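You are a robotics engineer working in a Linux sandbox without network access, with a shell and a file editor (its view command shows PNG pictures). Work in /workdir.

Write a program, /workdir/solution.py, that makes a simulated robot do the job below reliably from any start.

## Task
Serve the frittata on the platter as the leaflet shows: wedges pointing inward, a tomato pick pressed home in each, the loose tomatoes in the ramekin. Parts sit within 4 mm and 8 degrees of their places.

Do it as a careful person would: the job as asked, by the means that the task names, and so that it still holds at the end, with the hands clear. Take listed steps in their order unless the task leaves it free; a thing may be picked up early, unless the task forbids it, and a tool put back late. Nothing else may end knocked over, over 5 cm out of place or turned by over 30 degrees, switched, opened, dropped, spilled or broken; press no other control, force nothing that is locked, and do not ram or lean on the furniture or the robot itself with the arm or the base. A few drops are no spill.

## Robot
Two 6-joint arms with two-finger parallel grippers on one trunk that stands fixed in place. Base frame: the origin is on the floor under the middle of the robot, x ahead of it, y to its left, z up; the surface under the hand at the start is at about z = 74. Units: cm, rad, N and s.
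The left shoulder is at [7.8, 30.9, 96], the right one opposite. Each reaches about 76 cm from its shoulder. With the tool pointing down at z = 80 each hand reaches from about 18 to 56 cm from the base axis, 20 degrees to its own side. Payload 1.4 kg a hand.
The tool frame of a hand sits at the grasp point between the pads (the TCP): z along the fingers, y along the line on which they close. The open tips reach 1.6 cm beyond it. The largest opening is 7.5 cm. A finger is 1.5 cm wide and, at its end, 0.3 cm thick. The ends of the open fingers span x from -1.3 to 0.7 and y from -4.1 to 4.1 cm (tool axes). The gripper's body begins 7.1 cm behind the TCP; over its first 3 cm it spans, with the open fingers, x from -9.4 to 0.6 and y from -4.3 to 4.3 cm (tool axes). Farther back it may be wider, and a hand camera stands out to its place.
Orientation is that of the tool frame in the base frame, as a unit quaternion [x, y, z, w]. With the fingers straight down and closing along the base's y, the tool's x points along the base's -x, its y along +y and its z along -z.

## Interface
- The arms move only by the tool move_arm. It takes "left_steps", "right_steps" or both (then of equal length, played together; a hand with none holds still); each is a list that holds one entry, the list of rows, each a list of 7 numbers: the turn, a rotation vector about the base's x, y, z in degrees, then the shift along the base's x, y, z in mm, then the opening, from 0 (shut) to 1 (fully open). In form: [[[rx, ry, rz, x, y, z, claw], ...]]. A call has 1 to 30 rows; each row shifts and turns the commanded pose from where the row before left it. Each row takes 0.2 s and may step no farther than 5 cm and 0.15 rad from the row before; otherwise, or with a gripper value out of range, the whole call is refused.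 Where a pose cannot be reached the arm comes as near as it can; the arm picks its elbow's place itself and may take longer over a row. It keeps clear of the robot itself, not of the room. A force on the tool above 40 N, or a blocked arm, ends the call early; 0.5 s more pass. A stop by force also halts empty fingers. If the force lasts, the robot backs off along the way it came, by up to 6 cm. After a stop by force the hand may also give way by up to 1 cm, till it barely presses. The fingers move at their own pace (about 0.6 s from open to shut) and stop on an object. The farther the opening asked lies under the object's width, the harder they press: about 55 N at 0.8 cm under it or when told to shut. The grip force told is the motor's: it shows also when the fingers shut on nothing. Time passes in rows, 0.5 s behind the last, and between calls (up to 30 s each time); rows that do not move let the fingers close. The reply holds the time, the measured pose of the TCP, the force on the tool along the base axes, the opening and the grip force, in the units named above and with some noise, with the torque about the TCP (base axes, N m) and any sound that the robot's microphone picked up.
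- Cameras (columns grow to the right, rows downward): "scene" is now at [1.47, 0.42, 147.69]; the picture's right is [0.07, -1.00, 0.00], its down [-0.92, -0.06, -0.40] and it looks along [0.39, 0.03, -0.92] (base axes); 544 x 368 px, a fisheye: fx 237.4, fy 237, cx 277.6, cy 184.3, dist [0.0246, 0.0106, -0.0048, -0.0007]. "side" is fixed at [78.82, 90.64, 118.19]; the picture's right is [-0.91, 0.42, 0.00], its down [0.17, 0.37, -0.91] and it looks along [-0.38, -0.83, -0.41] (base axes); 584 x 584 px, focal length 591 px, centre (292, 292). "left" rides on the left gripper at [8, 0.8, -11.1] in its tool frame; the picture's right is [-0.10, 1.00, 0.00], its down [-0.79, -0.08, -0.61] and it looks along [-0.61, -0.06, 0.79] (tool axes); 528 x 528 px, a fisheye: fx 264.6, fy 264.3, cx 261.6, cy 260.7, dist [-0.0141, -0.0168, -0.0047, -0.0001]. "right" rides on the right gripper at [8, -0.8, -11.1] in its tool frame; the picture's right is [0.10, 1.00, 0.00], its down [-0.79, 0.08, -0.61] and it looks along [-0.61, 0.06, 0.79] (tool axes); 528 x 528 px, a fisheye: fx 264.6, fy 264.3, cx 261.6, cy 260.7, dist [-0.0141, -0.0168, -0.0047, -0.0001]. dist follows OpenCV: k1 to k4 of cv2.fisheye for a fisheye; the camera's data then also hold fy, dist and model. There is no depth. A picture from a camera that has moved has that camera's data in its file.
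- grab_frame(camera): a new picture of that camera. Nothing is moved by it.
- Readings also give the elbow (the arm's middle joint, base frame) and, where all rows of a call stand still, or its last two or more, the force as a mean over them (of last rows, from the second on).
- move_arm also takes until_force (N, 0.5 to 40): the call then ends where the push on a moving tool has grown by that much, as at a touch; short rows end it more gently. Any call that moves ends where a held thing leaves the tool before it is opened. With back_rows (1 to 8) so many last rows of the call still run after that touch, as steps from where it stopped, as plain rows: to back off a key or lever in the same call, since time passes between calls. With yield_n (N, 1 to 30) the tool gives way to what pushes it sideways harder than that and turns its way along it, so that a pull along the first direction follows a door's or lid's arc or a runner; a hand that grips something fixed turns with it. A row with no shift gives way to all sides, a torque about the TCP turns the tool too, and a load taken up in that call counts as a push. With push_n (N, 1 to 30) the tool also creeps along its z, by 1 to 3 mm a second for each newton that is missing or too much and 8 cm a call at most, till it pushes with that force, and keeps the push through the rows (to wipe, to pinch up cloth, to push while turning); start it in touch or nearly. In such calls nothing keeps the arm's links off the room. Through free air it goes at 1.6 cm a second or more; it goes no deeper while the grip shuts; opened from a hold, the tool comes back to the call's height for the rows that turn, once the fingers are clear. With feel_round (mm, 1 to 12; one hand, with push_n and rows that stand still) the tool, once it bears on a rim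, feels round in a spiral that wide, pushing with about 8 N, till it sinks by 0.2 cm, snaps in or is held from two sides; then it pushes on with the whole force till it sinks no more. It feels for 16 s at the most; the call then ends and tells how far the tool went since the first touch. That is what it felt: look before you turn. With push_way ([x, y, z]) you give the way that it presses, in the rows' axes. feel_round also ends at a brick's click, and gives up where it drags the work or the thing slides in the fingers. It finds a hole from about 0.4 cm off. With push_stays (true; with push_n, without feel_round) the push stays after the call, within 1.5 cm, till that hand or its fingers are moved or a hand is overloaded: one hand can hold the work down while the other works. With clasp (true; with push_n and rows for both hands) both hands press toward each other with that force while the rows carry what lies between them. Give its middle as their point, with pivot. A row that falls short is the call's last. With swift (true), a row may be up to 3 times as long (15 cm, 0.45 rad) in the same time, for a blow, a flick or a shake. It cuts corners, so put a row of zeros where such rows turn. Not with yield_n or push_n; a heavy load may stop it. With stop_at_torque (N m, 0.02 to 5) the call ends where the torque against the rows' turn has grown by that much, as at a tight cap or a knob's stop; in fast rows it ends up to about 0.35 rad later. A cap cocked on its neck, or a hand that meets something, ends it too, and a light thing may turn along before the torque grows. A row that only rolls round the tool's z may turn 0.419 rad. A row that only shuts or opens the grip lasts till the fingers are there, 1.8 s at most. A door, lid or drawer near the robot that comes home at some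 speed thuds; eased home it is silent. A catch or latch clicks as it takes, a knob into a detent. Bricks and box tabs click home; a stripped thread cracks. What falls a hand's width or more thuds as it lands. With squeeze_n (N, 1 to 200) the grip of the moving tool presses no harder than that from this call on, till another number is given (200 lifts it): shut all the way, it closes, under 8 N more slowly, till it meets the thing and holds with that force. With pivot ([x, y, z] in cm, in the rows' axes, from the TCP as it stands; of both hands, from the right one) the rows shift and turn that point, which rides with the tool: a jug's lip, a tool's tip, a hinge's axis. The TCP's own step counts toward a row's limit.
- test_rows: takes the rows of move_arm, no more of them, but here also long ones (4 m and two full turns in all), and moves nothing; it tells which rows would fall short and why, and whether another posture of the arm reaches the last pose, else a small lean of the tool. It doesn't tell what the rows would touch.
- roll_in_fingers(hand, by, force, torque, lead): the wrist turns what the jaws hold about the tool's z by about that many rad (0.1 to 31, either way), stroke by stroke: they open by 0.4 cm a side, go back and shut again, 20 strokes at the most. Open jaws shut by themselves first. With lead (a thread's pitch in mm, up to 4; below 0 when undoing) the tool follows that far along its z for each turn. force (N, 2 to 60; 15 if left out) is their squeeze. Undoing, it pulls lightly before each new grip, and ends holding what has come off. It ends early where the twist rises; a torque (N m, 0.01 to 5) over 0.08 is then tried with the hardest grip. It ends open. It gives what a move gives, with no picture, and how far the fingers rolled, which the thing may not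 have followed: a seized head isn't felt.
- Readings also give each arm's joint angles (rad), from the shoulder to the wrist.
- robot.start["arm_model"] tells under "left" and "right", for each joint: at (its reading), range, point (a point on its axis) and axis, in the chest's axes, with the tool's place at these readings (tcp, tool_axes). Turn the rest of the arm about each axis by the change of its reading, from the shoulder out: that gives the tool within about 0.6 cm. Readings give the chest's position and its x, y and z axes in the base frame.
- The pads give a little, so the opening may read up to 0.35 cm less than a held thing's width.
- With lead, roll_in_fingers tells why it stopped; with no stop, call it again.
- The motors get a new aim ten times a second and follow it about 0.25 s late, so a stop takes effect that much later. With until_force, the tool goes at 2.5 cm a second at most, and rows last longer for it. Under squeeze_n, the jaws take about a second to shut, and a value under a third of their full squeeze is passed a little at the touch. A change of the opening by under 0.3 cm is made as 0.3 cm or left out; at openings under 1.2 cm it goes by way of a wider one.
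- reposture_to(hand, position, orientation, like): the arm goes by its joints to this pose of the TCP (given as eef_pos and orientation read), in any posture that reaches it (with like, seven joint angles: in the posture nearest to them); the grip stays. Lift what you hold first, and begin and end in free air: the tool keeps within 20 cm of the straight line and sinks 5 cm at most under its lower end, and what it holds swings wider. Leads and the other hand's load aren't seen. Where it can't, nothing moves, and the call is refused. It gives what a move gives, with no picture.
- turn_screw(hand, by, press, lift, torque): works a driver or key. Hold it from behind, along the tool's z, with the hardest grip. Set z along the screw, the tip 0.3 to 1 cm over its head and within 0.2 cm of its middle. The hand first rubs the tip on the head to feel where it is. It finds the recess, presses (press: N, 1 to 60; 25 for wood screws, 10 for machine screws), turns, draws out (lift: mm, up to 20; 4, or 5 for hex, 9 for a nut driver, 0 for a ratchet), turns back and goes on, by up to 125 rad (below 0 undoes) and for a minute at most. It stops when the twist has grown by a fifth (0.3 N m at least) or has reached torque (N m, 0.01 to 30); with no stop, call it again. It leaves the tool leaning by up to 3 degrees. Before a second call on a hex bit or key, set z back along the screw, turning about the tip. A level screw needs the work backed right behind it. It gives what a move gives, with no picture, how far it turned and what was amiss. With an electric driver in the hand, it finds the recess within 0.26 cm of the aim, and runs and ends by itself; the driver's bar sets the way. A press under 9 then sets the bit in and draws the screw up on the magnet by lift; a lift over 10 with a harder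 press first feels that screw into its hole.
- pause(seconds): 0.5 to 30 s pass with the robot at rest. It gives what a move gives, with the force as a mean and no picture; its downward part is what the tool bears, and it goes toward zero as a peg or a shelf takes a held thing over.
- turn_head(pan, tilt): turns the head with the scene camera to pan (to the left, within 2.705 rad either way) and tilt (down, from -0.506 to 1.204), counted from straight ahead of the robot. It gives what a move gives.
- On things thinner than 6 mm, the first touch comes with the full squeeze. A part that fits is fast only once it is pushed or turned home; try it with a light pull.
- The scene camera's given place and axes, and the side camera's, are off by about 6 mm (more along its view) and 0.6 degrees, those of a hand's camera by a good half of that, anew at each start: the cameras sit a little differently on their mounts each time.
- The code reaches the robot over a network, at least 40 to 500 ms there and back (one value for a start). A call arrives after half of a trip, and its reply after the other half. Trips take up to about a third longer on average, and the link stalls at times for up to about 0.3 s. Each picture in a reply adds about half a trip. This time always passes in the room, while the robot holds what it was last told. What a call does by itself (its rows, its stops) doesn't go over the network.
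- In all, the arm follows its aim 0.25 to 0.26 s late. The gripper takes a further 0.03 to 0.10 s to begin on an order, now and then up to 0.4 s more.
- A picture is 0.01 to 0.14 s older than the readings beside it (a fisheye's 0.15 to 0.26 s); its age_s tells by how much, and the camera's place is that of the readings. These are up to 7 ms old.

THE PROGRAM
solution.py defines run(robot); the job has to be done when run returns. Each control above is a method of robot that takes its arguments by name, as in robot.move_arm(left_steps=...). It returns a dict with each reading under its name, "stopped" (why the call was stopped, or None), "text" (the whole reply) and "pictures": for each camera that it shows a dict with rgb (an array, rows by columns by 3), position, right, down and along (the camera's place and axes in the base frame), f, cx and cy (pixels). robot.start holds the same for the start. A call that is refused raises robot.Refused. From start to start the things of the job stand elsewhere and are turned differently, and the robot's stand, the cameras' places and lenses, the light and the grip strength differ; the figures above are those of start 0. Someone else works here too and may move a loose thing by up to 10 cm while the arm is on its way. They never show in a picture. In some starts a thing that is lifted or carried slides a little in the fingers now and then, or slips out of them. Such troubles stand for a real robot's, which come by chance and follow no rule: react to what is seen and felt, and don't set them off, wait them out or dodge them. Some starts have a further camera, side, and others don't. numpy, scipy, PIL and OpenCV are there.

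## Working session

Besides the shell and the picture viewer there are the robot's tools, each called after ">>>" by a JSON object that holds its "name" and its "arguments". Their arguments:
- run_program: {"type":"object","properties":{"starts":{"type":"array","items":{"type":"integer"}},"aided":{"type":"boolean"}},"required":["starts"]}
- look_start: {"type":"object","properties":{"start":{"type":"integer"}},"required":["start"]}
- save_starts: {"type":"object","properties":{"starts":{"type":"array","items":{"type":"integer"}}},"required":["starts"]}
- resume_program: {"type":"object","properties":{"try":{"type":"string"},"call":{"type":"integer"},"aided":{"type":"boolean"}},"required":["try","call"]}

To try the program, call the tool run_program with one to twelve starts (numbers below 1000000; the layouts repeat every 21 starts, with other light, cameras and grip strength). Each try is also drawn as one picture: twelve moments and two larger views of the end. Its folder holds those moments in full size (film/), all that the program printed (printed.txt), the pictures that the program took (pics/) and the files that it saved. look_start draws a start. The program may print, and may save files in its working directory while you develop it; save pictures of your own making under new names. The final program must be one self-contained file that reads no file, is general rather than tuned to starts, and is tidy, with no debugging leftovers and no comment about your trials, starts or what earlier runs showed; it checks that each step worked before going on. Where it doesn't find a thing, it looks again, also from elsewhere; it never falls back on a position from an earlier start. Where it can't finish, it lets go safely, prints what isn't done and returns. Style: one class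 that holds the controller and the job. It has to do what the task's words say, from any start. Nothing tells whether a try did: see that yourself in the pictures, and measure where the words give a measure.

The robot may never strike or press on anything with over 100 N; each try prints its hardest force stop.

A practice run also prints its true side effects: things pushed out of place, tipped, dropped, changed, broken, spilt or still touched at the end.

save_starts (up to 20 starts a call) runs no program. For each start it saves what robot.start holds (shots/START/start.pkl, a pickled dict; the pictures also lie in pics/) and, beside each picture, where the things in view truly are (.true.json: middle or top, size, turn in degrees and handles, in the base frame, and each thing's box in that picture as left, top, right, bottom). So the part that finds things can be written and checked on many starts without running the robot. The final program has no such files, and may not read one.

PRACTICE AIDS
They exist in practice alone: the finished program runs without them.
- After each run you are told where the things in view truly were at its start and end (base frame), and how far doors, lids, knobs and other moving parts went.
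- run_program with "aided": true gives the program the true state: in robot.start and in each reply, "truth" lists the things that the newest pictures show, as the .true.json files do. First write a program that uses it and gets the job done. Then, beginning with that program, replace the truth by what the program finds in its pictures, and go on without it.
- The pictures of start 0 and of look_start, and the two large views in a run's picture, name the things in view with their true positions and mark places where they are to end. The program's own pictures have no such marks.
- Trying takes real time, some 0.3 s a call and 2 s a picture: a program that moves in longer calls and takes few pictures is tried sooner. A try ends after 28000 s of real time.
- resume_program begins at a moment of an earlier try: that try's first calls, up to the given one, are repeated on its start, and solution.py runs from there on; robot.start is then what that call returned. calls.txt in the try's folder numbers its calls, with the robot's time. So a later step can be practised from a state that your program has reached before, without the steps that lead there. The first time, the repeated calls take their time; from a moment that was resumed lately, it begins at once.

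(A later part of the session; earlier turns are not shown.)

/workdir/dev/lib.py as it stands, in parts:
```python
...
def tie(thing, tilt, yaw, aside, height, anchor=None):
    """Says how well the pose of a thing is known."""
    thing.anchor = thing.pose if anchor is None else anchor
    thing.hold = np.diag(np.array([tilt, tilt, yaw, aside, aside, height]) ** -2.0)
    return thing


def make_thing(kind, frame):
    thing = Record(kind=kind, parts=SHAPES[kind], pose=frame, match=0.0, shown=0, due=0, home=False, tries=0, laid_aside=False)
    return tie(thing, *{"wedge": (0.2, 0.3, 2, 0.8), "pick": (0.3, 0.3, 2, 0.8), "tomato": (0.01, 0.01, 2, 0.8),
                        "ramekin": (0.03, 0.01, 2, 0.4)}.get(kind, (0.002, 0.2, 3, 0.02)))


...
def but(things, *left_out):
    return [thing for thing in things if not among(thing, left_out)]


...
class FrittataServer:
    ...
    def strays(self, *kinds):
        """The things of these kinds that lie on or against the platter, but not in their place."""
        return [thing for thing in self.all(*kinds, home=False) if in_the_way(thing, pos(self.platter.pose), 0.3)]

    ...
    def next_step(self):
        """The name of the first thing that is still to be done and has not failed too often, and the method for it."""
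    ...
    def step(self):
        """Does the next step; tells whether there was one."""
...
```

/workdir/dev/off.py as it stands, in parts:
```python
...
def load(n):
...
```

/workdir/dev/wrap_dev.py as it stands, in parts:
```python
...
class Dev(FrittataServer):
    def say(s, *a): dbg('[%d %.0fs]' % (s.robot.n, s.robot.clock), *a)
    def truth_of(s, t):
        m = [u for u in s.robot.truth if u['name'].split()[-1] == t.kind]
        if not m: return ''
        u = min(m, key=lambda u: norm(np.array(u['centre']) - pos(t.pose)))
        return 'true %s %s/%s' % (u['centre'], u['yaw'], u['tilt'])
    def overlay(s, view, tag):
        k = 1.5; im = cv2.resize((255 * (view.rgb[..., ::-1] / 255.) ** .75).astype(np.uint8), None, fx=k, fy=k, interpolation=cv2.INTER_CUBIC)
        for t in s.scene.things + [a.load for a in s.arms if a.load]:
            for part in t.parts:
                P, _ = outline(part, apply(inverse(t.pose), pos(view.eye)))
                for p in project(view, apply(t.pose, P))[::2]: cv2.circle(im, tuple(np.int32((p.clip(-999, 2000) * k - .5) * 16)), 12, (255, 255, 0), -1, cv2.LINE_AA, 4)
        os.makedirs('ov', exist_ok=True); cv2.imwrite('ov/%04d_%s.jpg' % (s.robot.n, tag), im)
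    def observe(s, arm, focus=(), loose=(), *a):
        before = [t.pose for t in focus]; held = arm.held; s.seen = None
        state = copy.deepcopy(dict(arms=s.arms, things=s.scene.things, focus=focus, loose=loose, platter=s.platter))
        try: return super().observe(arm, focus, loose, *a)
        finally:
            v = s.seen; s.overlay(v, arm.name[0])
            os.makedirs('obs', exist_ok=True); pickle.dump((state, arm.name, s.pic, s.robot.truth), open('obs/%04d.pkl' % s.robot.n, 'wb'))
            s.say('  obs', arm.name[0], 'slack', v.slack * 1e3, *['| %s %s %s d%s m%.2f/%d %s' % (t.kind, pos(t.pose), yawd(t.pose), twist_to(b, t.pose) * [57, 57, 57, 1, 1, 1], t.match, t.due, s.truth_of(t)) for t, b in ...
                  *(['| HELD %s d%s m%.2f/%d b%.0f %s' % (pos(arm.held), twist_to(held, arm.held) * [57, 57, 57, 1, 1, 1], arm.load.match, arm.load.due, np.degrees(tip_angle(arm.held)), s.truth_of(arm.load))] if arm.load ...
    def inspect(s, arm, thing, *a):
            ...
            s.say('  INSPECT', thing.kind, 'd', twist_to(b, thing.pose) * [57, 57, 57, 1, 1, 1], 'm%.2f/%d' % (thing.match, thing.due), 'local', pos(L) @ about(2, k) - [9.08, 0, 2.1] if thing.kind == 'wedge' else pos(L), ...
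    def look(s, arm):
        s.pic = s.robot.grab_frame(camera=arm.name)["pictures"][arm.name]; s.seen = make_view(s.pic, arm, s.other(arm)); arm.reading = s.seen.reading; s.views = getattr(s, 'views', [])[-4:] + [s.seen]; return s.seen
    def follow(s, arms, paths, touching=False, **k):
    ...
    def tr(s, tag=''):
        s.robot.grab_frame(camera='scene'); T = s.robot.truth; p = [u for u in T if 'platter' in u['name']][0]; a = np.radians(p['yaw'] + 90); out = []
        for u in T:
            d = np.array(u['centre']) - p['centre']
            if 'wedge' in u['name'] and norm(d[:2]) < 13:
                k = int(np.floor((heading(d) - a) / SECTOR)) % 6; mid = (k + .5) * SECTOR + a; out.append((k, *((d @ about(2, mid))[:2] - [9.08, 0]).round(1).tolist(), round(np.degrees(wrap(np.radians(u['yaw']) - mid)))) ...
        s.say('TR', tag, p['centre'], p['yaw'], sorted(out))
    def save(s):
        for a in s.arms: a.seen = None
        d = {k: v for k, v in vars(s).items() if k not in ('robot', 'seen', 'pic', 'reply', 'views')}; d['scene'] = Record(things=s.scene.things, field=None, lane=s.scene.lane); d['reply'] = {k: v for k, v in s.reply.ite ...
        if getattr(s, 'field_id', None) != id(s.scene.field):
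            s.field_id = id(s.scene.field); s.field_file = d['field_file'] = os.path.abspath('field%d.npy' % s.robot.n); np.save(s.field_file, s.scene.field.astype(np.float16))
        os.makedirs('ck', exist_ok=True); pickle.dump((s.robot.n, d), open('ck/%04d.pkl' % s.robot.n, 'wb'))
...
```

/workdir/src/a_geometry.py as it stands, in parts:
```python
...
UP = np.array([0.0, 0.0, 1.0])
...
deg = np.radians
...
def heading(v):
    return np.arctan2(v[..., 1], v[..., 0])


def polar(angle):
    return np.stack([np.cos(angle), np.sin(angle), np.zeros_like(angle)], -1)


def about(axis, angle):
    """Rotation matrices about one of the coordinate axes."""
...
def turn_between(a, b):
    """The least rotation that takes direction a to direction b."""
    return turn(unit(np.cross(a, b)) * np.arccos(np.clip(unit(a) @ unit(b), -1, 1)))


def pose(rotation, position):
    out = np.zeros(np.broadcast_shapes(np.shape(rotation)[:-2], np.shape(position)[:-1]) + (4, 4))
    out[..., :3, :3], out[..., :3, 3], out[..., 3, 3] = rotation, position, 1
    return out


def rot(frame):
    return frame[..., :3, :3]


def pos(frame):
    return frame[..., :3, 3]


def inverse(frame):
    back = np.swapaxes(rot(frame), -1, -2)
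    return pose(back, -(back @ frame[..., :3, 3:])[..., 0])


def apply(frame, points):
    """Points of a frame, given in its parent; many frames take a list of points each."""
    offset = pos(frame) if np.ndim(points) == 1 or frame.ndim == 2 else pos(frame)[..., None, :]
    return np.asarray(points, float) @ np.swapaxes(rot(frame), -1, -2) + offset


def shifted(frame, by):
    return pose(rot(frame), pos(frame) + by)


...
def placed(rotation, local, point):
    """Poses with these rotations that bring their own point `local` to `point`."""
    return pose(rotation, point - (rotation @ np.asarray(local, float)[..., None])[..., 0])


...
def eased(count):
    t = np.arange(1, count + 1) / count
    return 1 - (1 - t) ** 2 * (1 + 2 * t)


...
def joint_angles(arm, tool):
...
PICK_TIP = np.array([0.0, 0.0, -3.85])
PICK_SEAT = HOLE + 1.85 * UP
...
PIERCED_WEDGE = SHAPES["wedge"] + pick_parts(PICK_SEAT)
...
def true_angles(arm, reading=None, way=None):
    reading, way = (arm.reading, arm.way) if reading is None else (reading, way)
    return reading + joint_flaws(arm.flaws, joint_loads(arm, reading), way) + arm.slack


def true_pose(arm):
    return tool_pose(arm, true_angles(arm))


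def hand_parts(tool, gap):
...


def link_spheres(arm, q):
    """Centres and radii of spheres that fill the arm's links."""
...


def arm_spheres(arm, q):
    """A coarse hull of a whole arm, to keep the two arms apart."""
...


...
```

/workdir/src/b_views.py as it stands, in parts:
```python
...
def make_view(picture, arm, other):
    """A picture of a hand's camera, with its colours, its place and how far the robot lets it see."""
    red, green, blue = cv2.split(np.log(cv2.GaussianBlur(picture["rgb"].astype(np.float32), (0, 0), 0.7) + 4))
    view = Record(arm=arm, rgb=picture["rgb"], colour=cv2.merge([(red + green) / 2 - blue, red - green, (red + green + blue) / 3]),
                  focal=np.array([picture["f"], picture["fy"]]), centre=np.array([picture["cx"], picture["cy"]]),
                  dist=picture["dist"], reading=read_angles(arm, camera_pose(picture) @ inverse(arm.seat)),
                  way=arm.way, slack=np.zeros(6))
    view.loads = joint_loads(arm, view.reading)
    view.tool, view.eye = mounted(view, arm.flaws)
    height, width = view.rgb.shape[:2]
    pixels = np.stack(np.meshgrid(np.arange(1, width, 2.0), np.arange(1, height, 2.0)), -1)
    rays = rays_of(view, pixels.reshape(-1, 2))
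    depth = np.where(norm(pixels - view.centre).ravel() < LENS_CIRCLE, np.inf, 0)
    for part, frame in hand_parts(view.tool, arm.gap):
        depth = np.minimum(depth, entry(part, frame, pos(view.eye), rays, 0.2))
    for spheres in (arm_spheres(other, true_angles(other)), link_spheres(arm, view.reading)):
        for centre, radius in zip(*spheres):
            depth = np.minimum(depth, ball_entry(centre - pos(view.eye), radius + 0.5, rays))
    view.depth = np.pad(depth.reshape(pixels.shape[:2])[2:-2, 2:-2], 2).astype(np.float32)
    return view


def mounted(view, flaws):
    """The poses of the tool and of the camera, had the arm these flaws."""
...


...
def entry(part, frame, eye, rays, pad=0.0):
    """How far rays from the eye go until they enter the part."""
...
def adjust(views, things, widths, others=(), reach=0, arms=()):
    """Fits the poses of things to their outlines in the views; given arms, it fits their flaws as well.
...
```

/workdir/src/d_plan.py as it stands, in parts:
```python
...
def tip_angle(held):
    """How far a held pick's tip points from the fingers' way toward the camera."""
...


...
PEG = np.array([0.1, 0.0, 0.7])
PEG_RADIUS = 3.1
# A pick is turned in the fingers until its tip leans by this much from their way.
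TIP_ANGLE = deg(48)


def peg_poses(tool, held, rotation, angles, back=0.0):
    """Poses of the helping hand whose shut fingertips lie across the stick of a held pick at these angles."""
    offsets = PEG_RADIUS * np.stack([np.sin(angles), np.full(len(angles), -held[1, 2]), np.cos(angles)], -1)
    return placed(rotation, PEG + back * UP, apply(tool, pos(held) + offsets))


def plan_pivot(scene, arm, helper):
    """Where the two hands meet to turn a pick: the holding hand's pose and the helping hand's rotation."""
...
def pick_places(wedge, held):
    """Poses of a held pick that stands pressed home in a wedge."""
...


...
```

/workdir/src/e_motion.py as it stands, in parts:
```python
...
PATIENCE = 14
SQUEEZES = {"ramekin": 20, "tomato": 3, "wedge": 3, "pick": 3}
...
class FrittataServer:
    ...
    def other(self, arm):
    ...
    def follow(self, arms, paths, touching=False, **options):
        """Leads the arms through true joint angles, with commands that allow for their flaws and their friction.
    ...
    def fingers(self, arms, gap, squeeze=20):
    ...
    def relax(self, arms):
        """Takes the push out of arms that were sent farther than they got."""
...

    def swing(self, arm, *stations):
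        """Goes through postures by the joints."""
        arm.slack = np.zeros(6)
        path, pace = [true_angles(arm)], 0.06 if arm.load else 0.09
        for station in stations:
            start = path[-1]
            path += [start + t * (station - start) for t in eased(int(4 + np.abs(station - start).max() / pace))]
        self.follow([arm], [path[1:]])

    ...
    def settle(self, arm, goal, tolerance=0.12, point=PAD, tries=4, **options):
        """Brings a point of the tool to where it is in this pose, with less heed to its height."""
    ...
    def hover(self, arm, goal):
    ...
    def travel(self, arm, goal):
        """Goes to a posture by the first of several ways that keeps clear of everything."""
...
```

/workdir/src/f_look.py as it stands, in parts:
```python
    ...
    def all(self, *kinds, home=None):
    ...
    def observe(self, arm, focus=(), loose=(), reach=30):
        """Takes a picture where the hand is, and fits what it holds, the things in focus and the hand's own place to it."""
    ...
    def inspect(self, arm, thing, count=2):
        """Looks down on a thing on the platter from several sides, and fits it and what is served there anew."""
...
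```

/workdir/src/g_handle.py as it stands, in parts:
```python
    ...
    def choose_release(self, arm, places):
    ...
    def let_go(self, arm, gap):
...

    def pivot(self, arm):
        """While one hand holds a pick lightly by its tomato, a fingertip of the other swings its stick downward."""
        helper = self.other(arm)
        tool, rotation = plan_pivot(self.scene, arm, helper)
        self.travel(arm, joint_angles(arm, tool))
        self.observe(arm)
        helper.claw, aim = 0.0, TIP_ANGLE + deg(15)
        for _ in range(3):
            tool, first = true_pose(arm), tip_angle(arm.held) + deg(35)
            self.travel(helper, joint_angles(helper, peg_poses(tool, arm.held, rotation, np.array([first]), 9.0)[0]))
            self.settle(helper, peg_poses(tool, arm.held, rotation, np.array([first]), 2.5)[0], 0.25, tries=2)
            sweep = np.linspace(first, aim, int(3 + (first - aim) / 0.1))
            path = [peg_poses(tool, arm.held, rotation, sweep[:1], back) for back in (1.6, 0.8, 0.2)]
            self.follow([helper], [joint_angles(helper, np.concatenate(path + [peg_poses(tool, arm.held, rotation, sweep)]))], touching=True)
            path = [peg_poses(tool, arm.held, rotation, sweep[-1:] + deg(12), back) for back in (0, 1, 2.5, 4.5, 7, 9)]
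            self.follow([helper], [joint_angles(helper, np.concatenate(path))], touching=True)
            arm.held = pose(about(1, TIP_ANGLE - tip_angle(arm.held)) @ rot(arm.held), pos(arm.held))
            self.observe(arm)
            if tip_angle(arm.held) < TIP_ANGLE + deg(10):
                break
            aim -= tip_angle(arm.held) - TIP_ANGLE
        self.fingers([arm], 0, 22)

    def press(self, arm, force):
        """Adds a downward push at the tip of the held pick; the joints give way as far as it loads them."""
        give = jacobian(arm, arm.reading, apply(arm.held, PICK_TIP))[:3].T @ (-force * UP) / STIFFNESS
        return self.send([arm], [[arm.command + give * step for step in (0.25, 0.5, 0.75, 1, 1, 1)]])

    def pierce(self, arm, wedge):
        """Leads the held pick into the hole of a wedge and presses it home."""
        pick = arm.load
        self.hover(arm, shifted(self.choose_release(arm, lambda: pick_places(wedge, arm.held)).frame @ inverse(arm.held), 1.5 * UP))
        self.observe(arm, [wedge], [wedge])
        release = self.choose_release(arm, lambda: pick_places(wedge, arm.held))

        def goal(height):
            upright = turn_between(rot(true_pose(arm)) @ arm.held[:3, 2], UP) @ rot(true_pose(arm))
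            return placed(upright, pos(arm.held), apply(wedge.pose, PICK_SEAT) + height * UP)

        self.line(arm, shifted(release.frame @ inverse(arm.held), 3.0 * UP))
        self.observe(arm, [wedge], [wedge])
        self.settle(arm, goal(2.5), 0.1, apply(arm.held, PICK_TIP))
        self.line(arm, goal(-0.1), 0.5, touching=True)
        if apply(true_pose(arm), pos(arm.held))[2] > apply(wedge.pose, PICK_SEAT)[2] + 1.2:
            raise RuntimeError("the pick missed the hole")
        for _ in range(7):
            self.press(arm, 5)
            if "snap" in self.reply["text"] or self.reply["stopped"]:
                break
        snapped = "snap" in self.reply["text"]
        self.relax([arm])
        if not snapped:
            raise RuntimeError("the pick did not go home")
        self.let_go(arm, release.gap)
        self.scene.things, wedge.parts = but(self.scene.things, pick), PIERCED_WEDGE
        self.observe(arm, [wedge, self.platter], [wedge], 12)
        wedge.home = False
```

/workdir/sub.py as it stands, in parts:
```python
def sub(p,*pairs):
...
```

```bash
cd /workdir && python - <<'EOF'
from sub import sub
sub('src/b_views.py','''    for part, frame in hand_parts(view.tool, arm.gap):
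        depth = np.minimum(depth, entry(part, frame, pos(view.eye), rays, 0.2))
    for spheres in (arm_spheres(other, true_angles(other)), link_spheres(arm, view.reading)):
''','''    for part, frame in hand_parts(view.tool, arm.gap) + hand_parts(true_pose(other), other.gap):
        depth = np.minimum(depth, entry(part, frame, pos(view.eye), rays, 0.2))
    mount = apply(true_pose(other), [[2, 0, -12], [8, 0, -12]]), (3, 3)
    for spheres in (link_spheres(arm, view.reading), link_spheres(other, true_angles(other)), mount):
''')
sub('src/d_plan.py','TIP_ANGLE = deg(48)','TIP_ANGLE = deg(41)','''def peg_poses(tool, held, rotation, angles, back=0.0):
    """Poses of the helping hand whose shut fingertips lie across the stick of a held pick at these angles."""
    offsets = PEG_RADIUS * np.stack([np.sin(angles), np.full(len(angles), -held[1, 2]), np.cos(angles)], -1)
    return placed(rotation, PEG + back * UP, apply(tool, pos(held) + offsets))
''','''def peg_poses(tool, held, rotation, angles, backs=0.0):
    """Poses of the helping hand whose shut fingertips lie across the stick of a held pick at these angles, or so far short of it."""
    angles, backs = np.broadcast_arrays(np.atleast_1d(angles), backs)
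    offsets = PEG_RADIUS * np.stack([np.sin(angles), np.full(len(angles), -held[1, 2]), np.cos(angles)], -1)
    return placed(rotation, PEG + np.outer(backs, UP), apply(tool, pos(held) + offsets))
''')
s=open('src/g_handle.py').read()
a=s.index('    def pivot'); b=s.index('    def press')
s=s[:a]+'''    def pivot(self, arm):
        """While one hand holds a pick lightly by its tomato, a fingertip of the other swings its stick downward."""
        helper = self.other(arm)
        tool, rotation = plan_pivot(self.scene, arm, helper)
        self.travel(arm, joint_angles(arm, tool))

        def pegs(angles, backs):
            return joint_angles(helper, peg_poses(true_pose(arm), arm.held, rotation, angles, backs))

        helper.claw, aim = 0.0, TIP_ANGLE
        self.travel(helper, pegs(tip_angle(arm.held) + deg(30), 7)[0])
        self.sight_pick(arm)
        for _ in range(3):
            side = np.sign(tip_angle(arm.held) - TIP_ANGLE)
            first, last = tip_angle(arm.held) + side * deg(32), aim + side * deg(12)
            self.swing(helper, pegs(first, 2.5)[0], keep_slack=True)
            self.follow([helper], [np.vstack([pegs(first, [1.6, 0.8, 0.2]), pegs(first + eased(16) * (last - first), 0)])], touching=True)
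            self.follow([helper], [pegs(last + side * deg(14), [0, 0, 1, 2.5, 4.5, 6, 7])], touching=True)
            self.fingers([arm], 0, 22)
            self.sight_pick(arm)
            if abs(tip_angle(arm.held) - TIP_ANGLE) < deg(9):
                return
            aim -= np.clip(tip_angle(arm.held) - TIP_ANGLE, -0.25, 0.25)
            self.fingers([arm], 0, SQUEEZES["pick"])
        raise RuntimeError("the pick does not turn in the fingers")

'''+s[b:]
a=s.index('    def pierce')
s=s[:a]+'''    def enter_hole(self, arm, wedge):
        """Lowers the tip of the held pick into the hole. Where it stalls on the wedge, it is tried a little nearer and farther."""
        def goal(height):
            upright = turn_between(rot(true_pose(arm)) @ arm.held[:3, 2], UP) @ rot(true_pose(arm))
            return placed(upright, pos(arm.held), apply(wedge.pose, PICK_SEAT) + height * UP + offset * polar(heading(upright[:, 2])))

        for offset in (0, 0.35, -0.35, 0, 0.65, -0.65):
            self.line(arm, goal(2.8), touching=True)
            self.observe(arm, [wedge], [wedge])
            self.settle(arm, goal(2.5), 0.1, apply(arm.held, PICK_TIP))
            self.line(arm, goal(0.7), 0.4, touching=True)
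            if apply(true_pose(arm), pos(arm.held))[2] < apply(wedge.pose, PICK_SEAT)[2] + 1.3:
                return self.line(arm, goal(-0.1), touching=True)
        raise RuntimeError("the pick missed the hole")

    def pierce(self, arm, wedge):
        """Leads the held pick into the hole of a wedge and presses it home."""
        pick, release = arm.load, self.choose_release(arm, lambda: pick_places(wedge, arm.held))
        self.hover(arm, shifted(release.frame @ inverse(arm.held), 1.5 * UP))
        self.observe(arm, [wedge], [wedge])
        self.enter_hole(arm, wedge)
        for _ in range(7):
            self.press(arm, 5)
            if "snap" in self.reply["text"] or self.reply["stopped"]:
                break
        snapped = "snap" in self.reply["text"]
        self.relax([arm])
        if not snapped:
            raise RuntimeError("the pick did not go home")
        self.let_go(arm, release.gap)
        self.scene.things, wedge.parts, wedge.home = but(self.scene.things, pick), PIERCED_WEDGE, False
        self.inspect(arm, wedge)
'''
open('src/g_handle.py','w').write(s)
sub('src/e_motion.py','''    def swing(self, arm, *stations):
        """Goes through postures by the joints."""
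        arm.slack = np.zeros(6)
''','''    def swing(self, arm, *stations):
        """Goes through postures by the joints. What a picture told of the hand's own place holds only nearby."""
        if np.abs(stations[-1] - arm.reading).max() > 0.4:
            arm.slack = np.zeros(6)
''')
sub('src/g_handle.py',', keep_slack=True)',')')
s=open('src/f_look.py').read()
s+='''
    def sight_pick(self, arm):
        """Fits the pick in a hand to the pictures of both hands, at whatever angle it is."""
        views, rivals = [self.look(arm), self.look(self.other(arm))], []
        for angle in tip_angle(arm.held), *deg([25, 45, 65, 90, 115]):
            for view in views:
                view.slack = np.zeros(6)
                view.tool, view.eye = mounted(view, view.arm.flaws)
            pick = make_thing("pick", views[0].tool @ pose(about(1, angle - tip_angle(arm.held)) @ rot(arm.held), pos(arm.held)))
            adjust(views, [tie(pick, 0.3, 0.3, 0.3, 0.3)], (5, 3, 1.5, 1.2), reach=10, arms=self.arms)
            rivals.append(Record(score=pick.shown * pick.match, held=inverse(views[0].tool) @ pick.pose, slack=views[1].slack))
        best = max(rivals, key=lambda rival: rival.score)
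        if best.score < 20:
            raise RuntimeError("the pick is not seen in the hand")
        arm.held, self.other(arm).slack = best.held, best.slack
'''
open('src/f_look.py','w').write(s)
sub('dev/wrap_dev.py',"    def look(s, arm):","""    def sight_pick(s, arm):
        b = arm.held; s.views = []; s.pics = []; state = copy.deepcopy(dict(arms=s.arms, things=s.scene.things))
        try: super().sight_pick(arm)
        finally:
            arm.load.pose = s.views[0].tool @ arm.held; v = s.views[1]; v.slack = v.arm.slack; v.tool, v.eye = mounted(v, v.arm.flaws)
            for i, v in enumerate(s.views): s.overlay(v, 's%d' % i)
            os.makedirs('two', exist_ok=True); pickle.dump((state, s.pics, s.robot.truth), open('two/%04d.pkl' % s.robot.n, 'wb'))
            s.say('  SIGHT', pos(arm.held), 'b%.0f->%.0f' % tuple(np.degrees([tip_angle(b), tip_angle(arm.held)])), 'y%.2f' % arm.held[1, 2], 'at', pos(arm.load.pose), 'tilt %.0f' % np.degrees(np.arccos(arm.load.pose[2, 2])), s.truth_of(arm.load), 'hs', v.slack * 1e3)
    def line(s, arm, goal, *a, **k):
        super().line(arm, goal, *a, **k)
        if arm.load and arm.load.kind == 'pick': s.say('  line lack', pos(goal @ arm.held) - pos(true_pose(arm) @ arm.held), s.reply[arm.name + '_ft_force'])
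    def look(s, arm):""","s.seen = make_view(s.pic, arm, s.other(arm));","s.pics = getattr(s, 'pics', [])[-4:] + [s.pic]; s.seen = make_view(s.pic, arm, s.other(arm));","'reply', 'views')","'reply', 'views', 'pics')",
"'| HELD %s d%s m%.2f/%d b%.0f %s' % (pos(arm.held),","'| HELD %s at %s d%s m%.2f/%d b%.0f %s' % (pos(arm.held), pos(true_pose(arm) @ arm.held),")
open('dev/s10.py','w').write('''s.failures['tomato']=PATIENCE
for i in range(40):
    if len(s.all('wedge',home=True))>=2: s.failures['wedge']=PATIENCE
    s.save(); s.say('STEP',i); s.next_step()
    if len(s.all('wedge',home=True))>=2: s.failures['wedge']=PATIENCE
    if not s.step() or s.failures['pick']+s.failures['recovery']>1 or sum(map(pierced,s.scene.things))>1: break
    if s.strays('wedge') or s.all('wedge',home=True): s.tr()
''')
EOF
echo '{"script":"/workdir/dev/s10.py"}' > dev/cfg.json; ./mk.sh dev
```

```text
2124 solution.py
```

>>> {"name": "run_program", "arguments": {"starts": [8,18], "aided": true}}

```text
start 8: the program ran to its end; ended at 1566 s after 552 calls; force stops 0; side effects: none; picture: runs/031_start8/film.png
truly, at the start (base frame, cm): serving platter middle [56.5, 1.0, 74.8], turned -90.0 degrees; salad ramekin middle [64.9, -22.4, 75.7], turned -86.0 degrees; salad tomato middle [39.2, -34.0, 75.2], turned 94.0 degrees; salad tomato middle [39.2, -44.2, 75.2], turned 157.0 degrees; salad tomato middle [67.8, -33.1, 75.2], turned -81.0 degrees; salad tomato middle [51.1, -45.5, 75.2], turned 84.0 degrees; frittata wedge middle [48.0, 38.1, 76.5], turned 9.0 degrees; frittata wedge middle [49.3, 30.2, 76.5], turned 9.0 degrees; frittata wedge middle [36.4, 25.4, 75.3], turned 8.0 degrees; frittata wedge middle [61.9, 45.6, 75.7], turned -172.0 degrees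; frittata wedge middle [66.2, 37.0, 76.5], turned -152.0 degrees; frittata wedge middle [64.1, 25.8, 76.5], turned -44.0 degrees; tomato pick middle [47.6, -26.8, 75.2], turned -47.0 degrees; tomato pick middle [54.7, -38.4, 75.2], turned -2.0 degrees; tomato pick middle [32.6, -36.8, 75.2], turned -25.0 degrees; tomato pick middle [31.4, -5.6, 75.2], turned -14.0 degrees
truly, at the end (base frame, cm): serving platter middle [53.7, 0.9, 74.8], turned -103.0 degrees; salad ramekin middle [53.5, 0.9, 76.5], turned -130.0 degrees; salad tomato middle [39.2, -34.0, 75.2], turned 94.0 degrees; salad tomato middle [39.2, -44.2, 75.2], turned 157.0 degrees; salad tomato middle [67.8, -33.1, 75.2], turned -81.0 degrees; salad tomato middle [51.1, -45.5, 75.2], turned 84.0 degrees; frittata wedge middle [60.0, -17.1, 75.3], turned 110.0 degrees; frittata wedge middle [59.5, -5.2, 76.2], turned -41.0 degrees; frittata wedge middle [58.0, -7.4, 76.1], turned -57.0 degrees; frittata wedge middle [61.4, -2.9, 78.7], turned -29.0 degrees; frittata wedge middle [61.4, -3.2, 76.1], turned -25.0 degrees; frittata wedge middle [65.6, -9.9, 75.3], turned 39.0 degrees; tomato pick middle [47.6, -26.8, 75.2], turned -47.0 degrees; tomato pick middle [54.7, -38.4, 75.2], turned -2.0 degrees; tomato pick middle [32.6, -36.8, 75.2], turned -25.0 degrees; tomato pick middle [33.1, -26.3, 75.2], turned 31.0 degrees
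trying again: the hand is not on the rim
trying again: the wedge is not where it was
trying again: stopped in row 6 (left hand): the held thing left the tool; the commanded pose is now the measured one
trying again: stopped in row 16 (left hand): the held thing left the tool; the commanded pose is now the measured one
trying again: the wedge is not where it was
trying again: stopped in row 12 (left hand): the held thing left the tool; the commanded pose is now the measured one
trying again: the platter is not where it was
trying again: stopped in row 6 (left hand): the held thing left the tool; the commanded pose is now the measured one
trying again: stopped in row 5 (left hand): the held thing left the tool; the commanded pose is now the measured one
trying again: the wedge has shifted
trying again: the wedge is not where it was
trying again: stopped in row 12 (left hand): the held thing left the tool; the commanded pose is now the measured one
trying again: the wedge is not where it was
trying again: the wedge is not where it was
trying again: no place to look from
trying again: no place to look from
calls 552 [1, 0, 0] 0 real 1429

start 18: the program ran to its end; ended at 226 s after 77 calls; force stops 0; side effects: fp pick3 is still touched; picture: runs/031_start18/film.png
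truly, at the start (base frame, cm): serving platter middle [56.5, 1.0, 74.8], turned -90.0 degrees; salad ramekin middle [68.8, -23.0, 75.7], turned -91.0 degrees; salad tomato middle [36.9, -35.8, 75.2], turned -111.0 degrees; salad tomato middle [29.2, -19.8, 75.2], turned 104.0 degrees; salad tomato middle [76.4, -23.9, 75.2], turned 176.0 degrees; salad tomato middle [34.7, -14.5, 75.2], turned 100.0 degrees; frittata wedge middle [44.9, 40.5, 76.5], turned -99.0 degrees; frittata wedge middle [34.8, 18.4, 75.3], turned 12.0 degrees; frittata wedge middle [42.5, 28.7, 76.5], turned -41.0 degrees; frittata wedge middle [60.4, 45.8, 75.3], turned -153.0 degrees; frittata wedge middle [54.9, 30.9, 76.5], turned 91.0 degrees; frittata wedge middle [60.4, 22.0, 76.5], turned 180.0 degrees; tomato pick middle [55.1, -38.1, 75.2], turned -97.0 degrees; tomato pick middle [64.7, -35.3, 75.2], turned -121.0 degrees; tomato pick middle [48.2, -43.4, 75.2], turned 14.0 degrees; tomato pick middle [35.7, -1.2, 75.2], turned 166.0 degrees
truly, at the end (base frame, cm): serving platter middle [56.5, 1.0, 74.8], turned -90.0 degrees; salad ramekin middle [68.8, -23.0, 75.7], turned -91.0 degrees; salad tomato middle [36.9, -35.8, 75.2], turned -111.0 degrees; salad tomato middle [29.2, -19.8, 75.2], turned 104.0 degrees; salad tomato middle [76.4, -23.9, 75.2], turned 176.0 degrees; salad tomato middle [29.1, -40.2, 75.2], turned -67.0 degrees; frittata wedge middle [44.9, 40.5, 76.5], turned -99.0 degrees; frittata wedge middle [34.8, 18.4, 75.3], turned 12.0 degrees; frittata wedge middle [42.5, 28.7, 76.5], turned -41.0 degrees; frittata wedge middle [60.4, 45.8, 75.3], turned -153.0 degrees; frittata wedge middle [54.9, 30.9, 76.5], turned 91.0 degrees; frittata wedge middle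 [60.4, 22.0, 76.5], turned 180.0 degrees; tomato pick middle [55.1, -38.1, 75.2], turned -97.0 degrees; tomato pick middle [64.7, -35.3, 75.2], turned -121.0 degrees; tomato pick middle [48.2, -43.4, 75.2], turned 14.0 degrees; tomato pick middle [35.9, -1.0, 79.6], turned 170.0 degrees
trying again: the pick cannot be set down as it is held
trying again: the pick cannot be set down as it is held
trying again: the pick cannot be set down as it is held
calls 77 [0, 0, 0] 0 real 194
```

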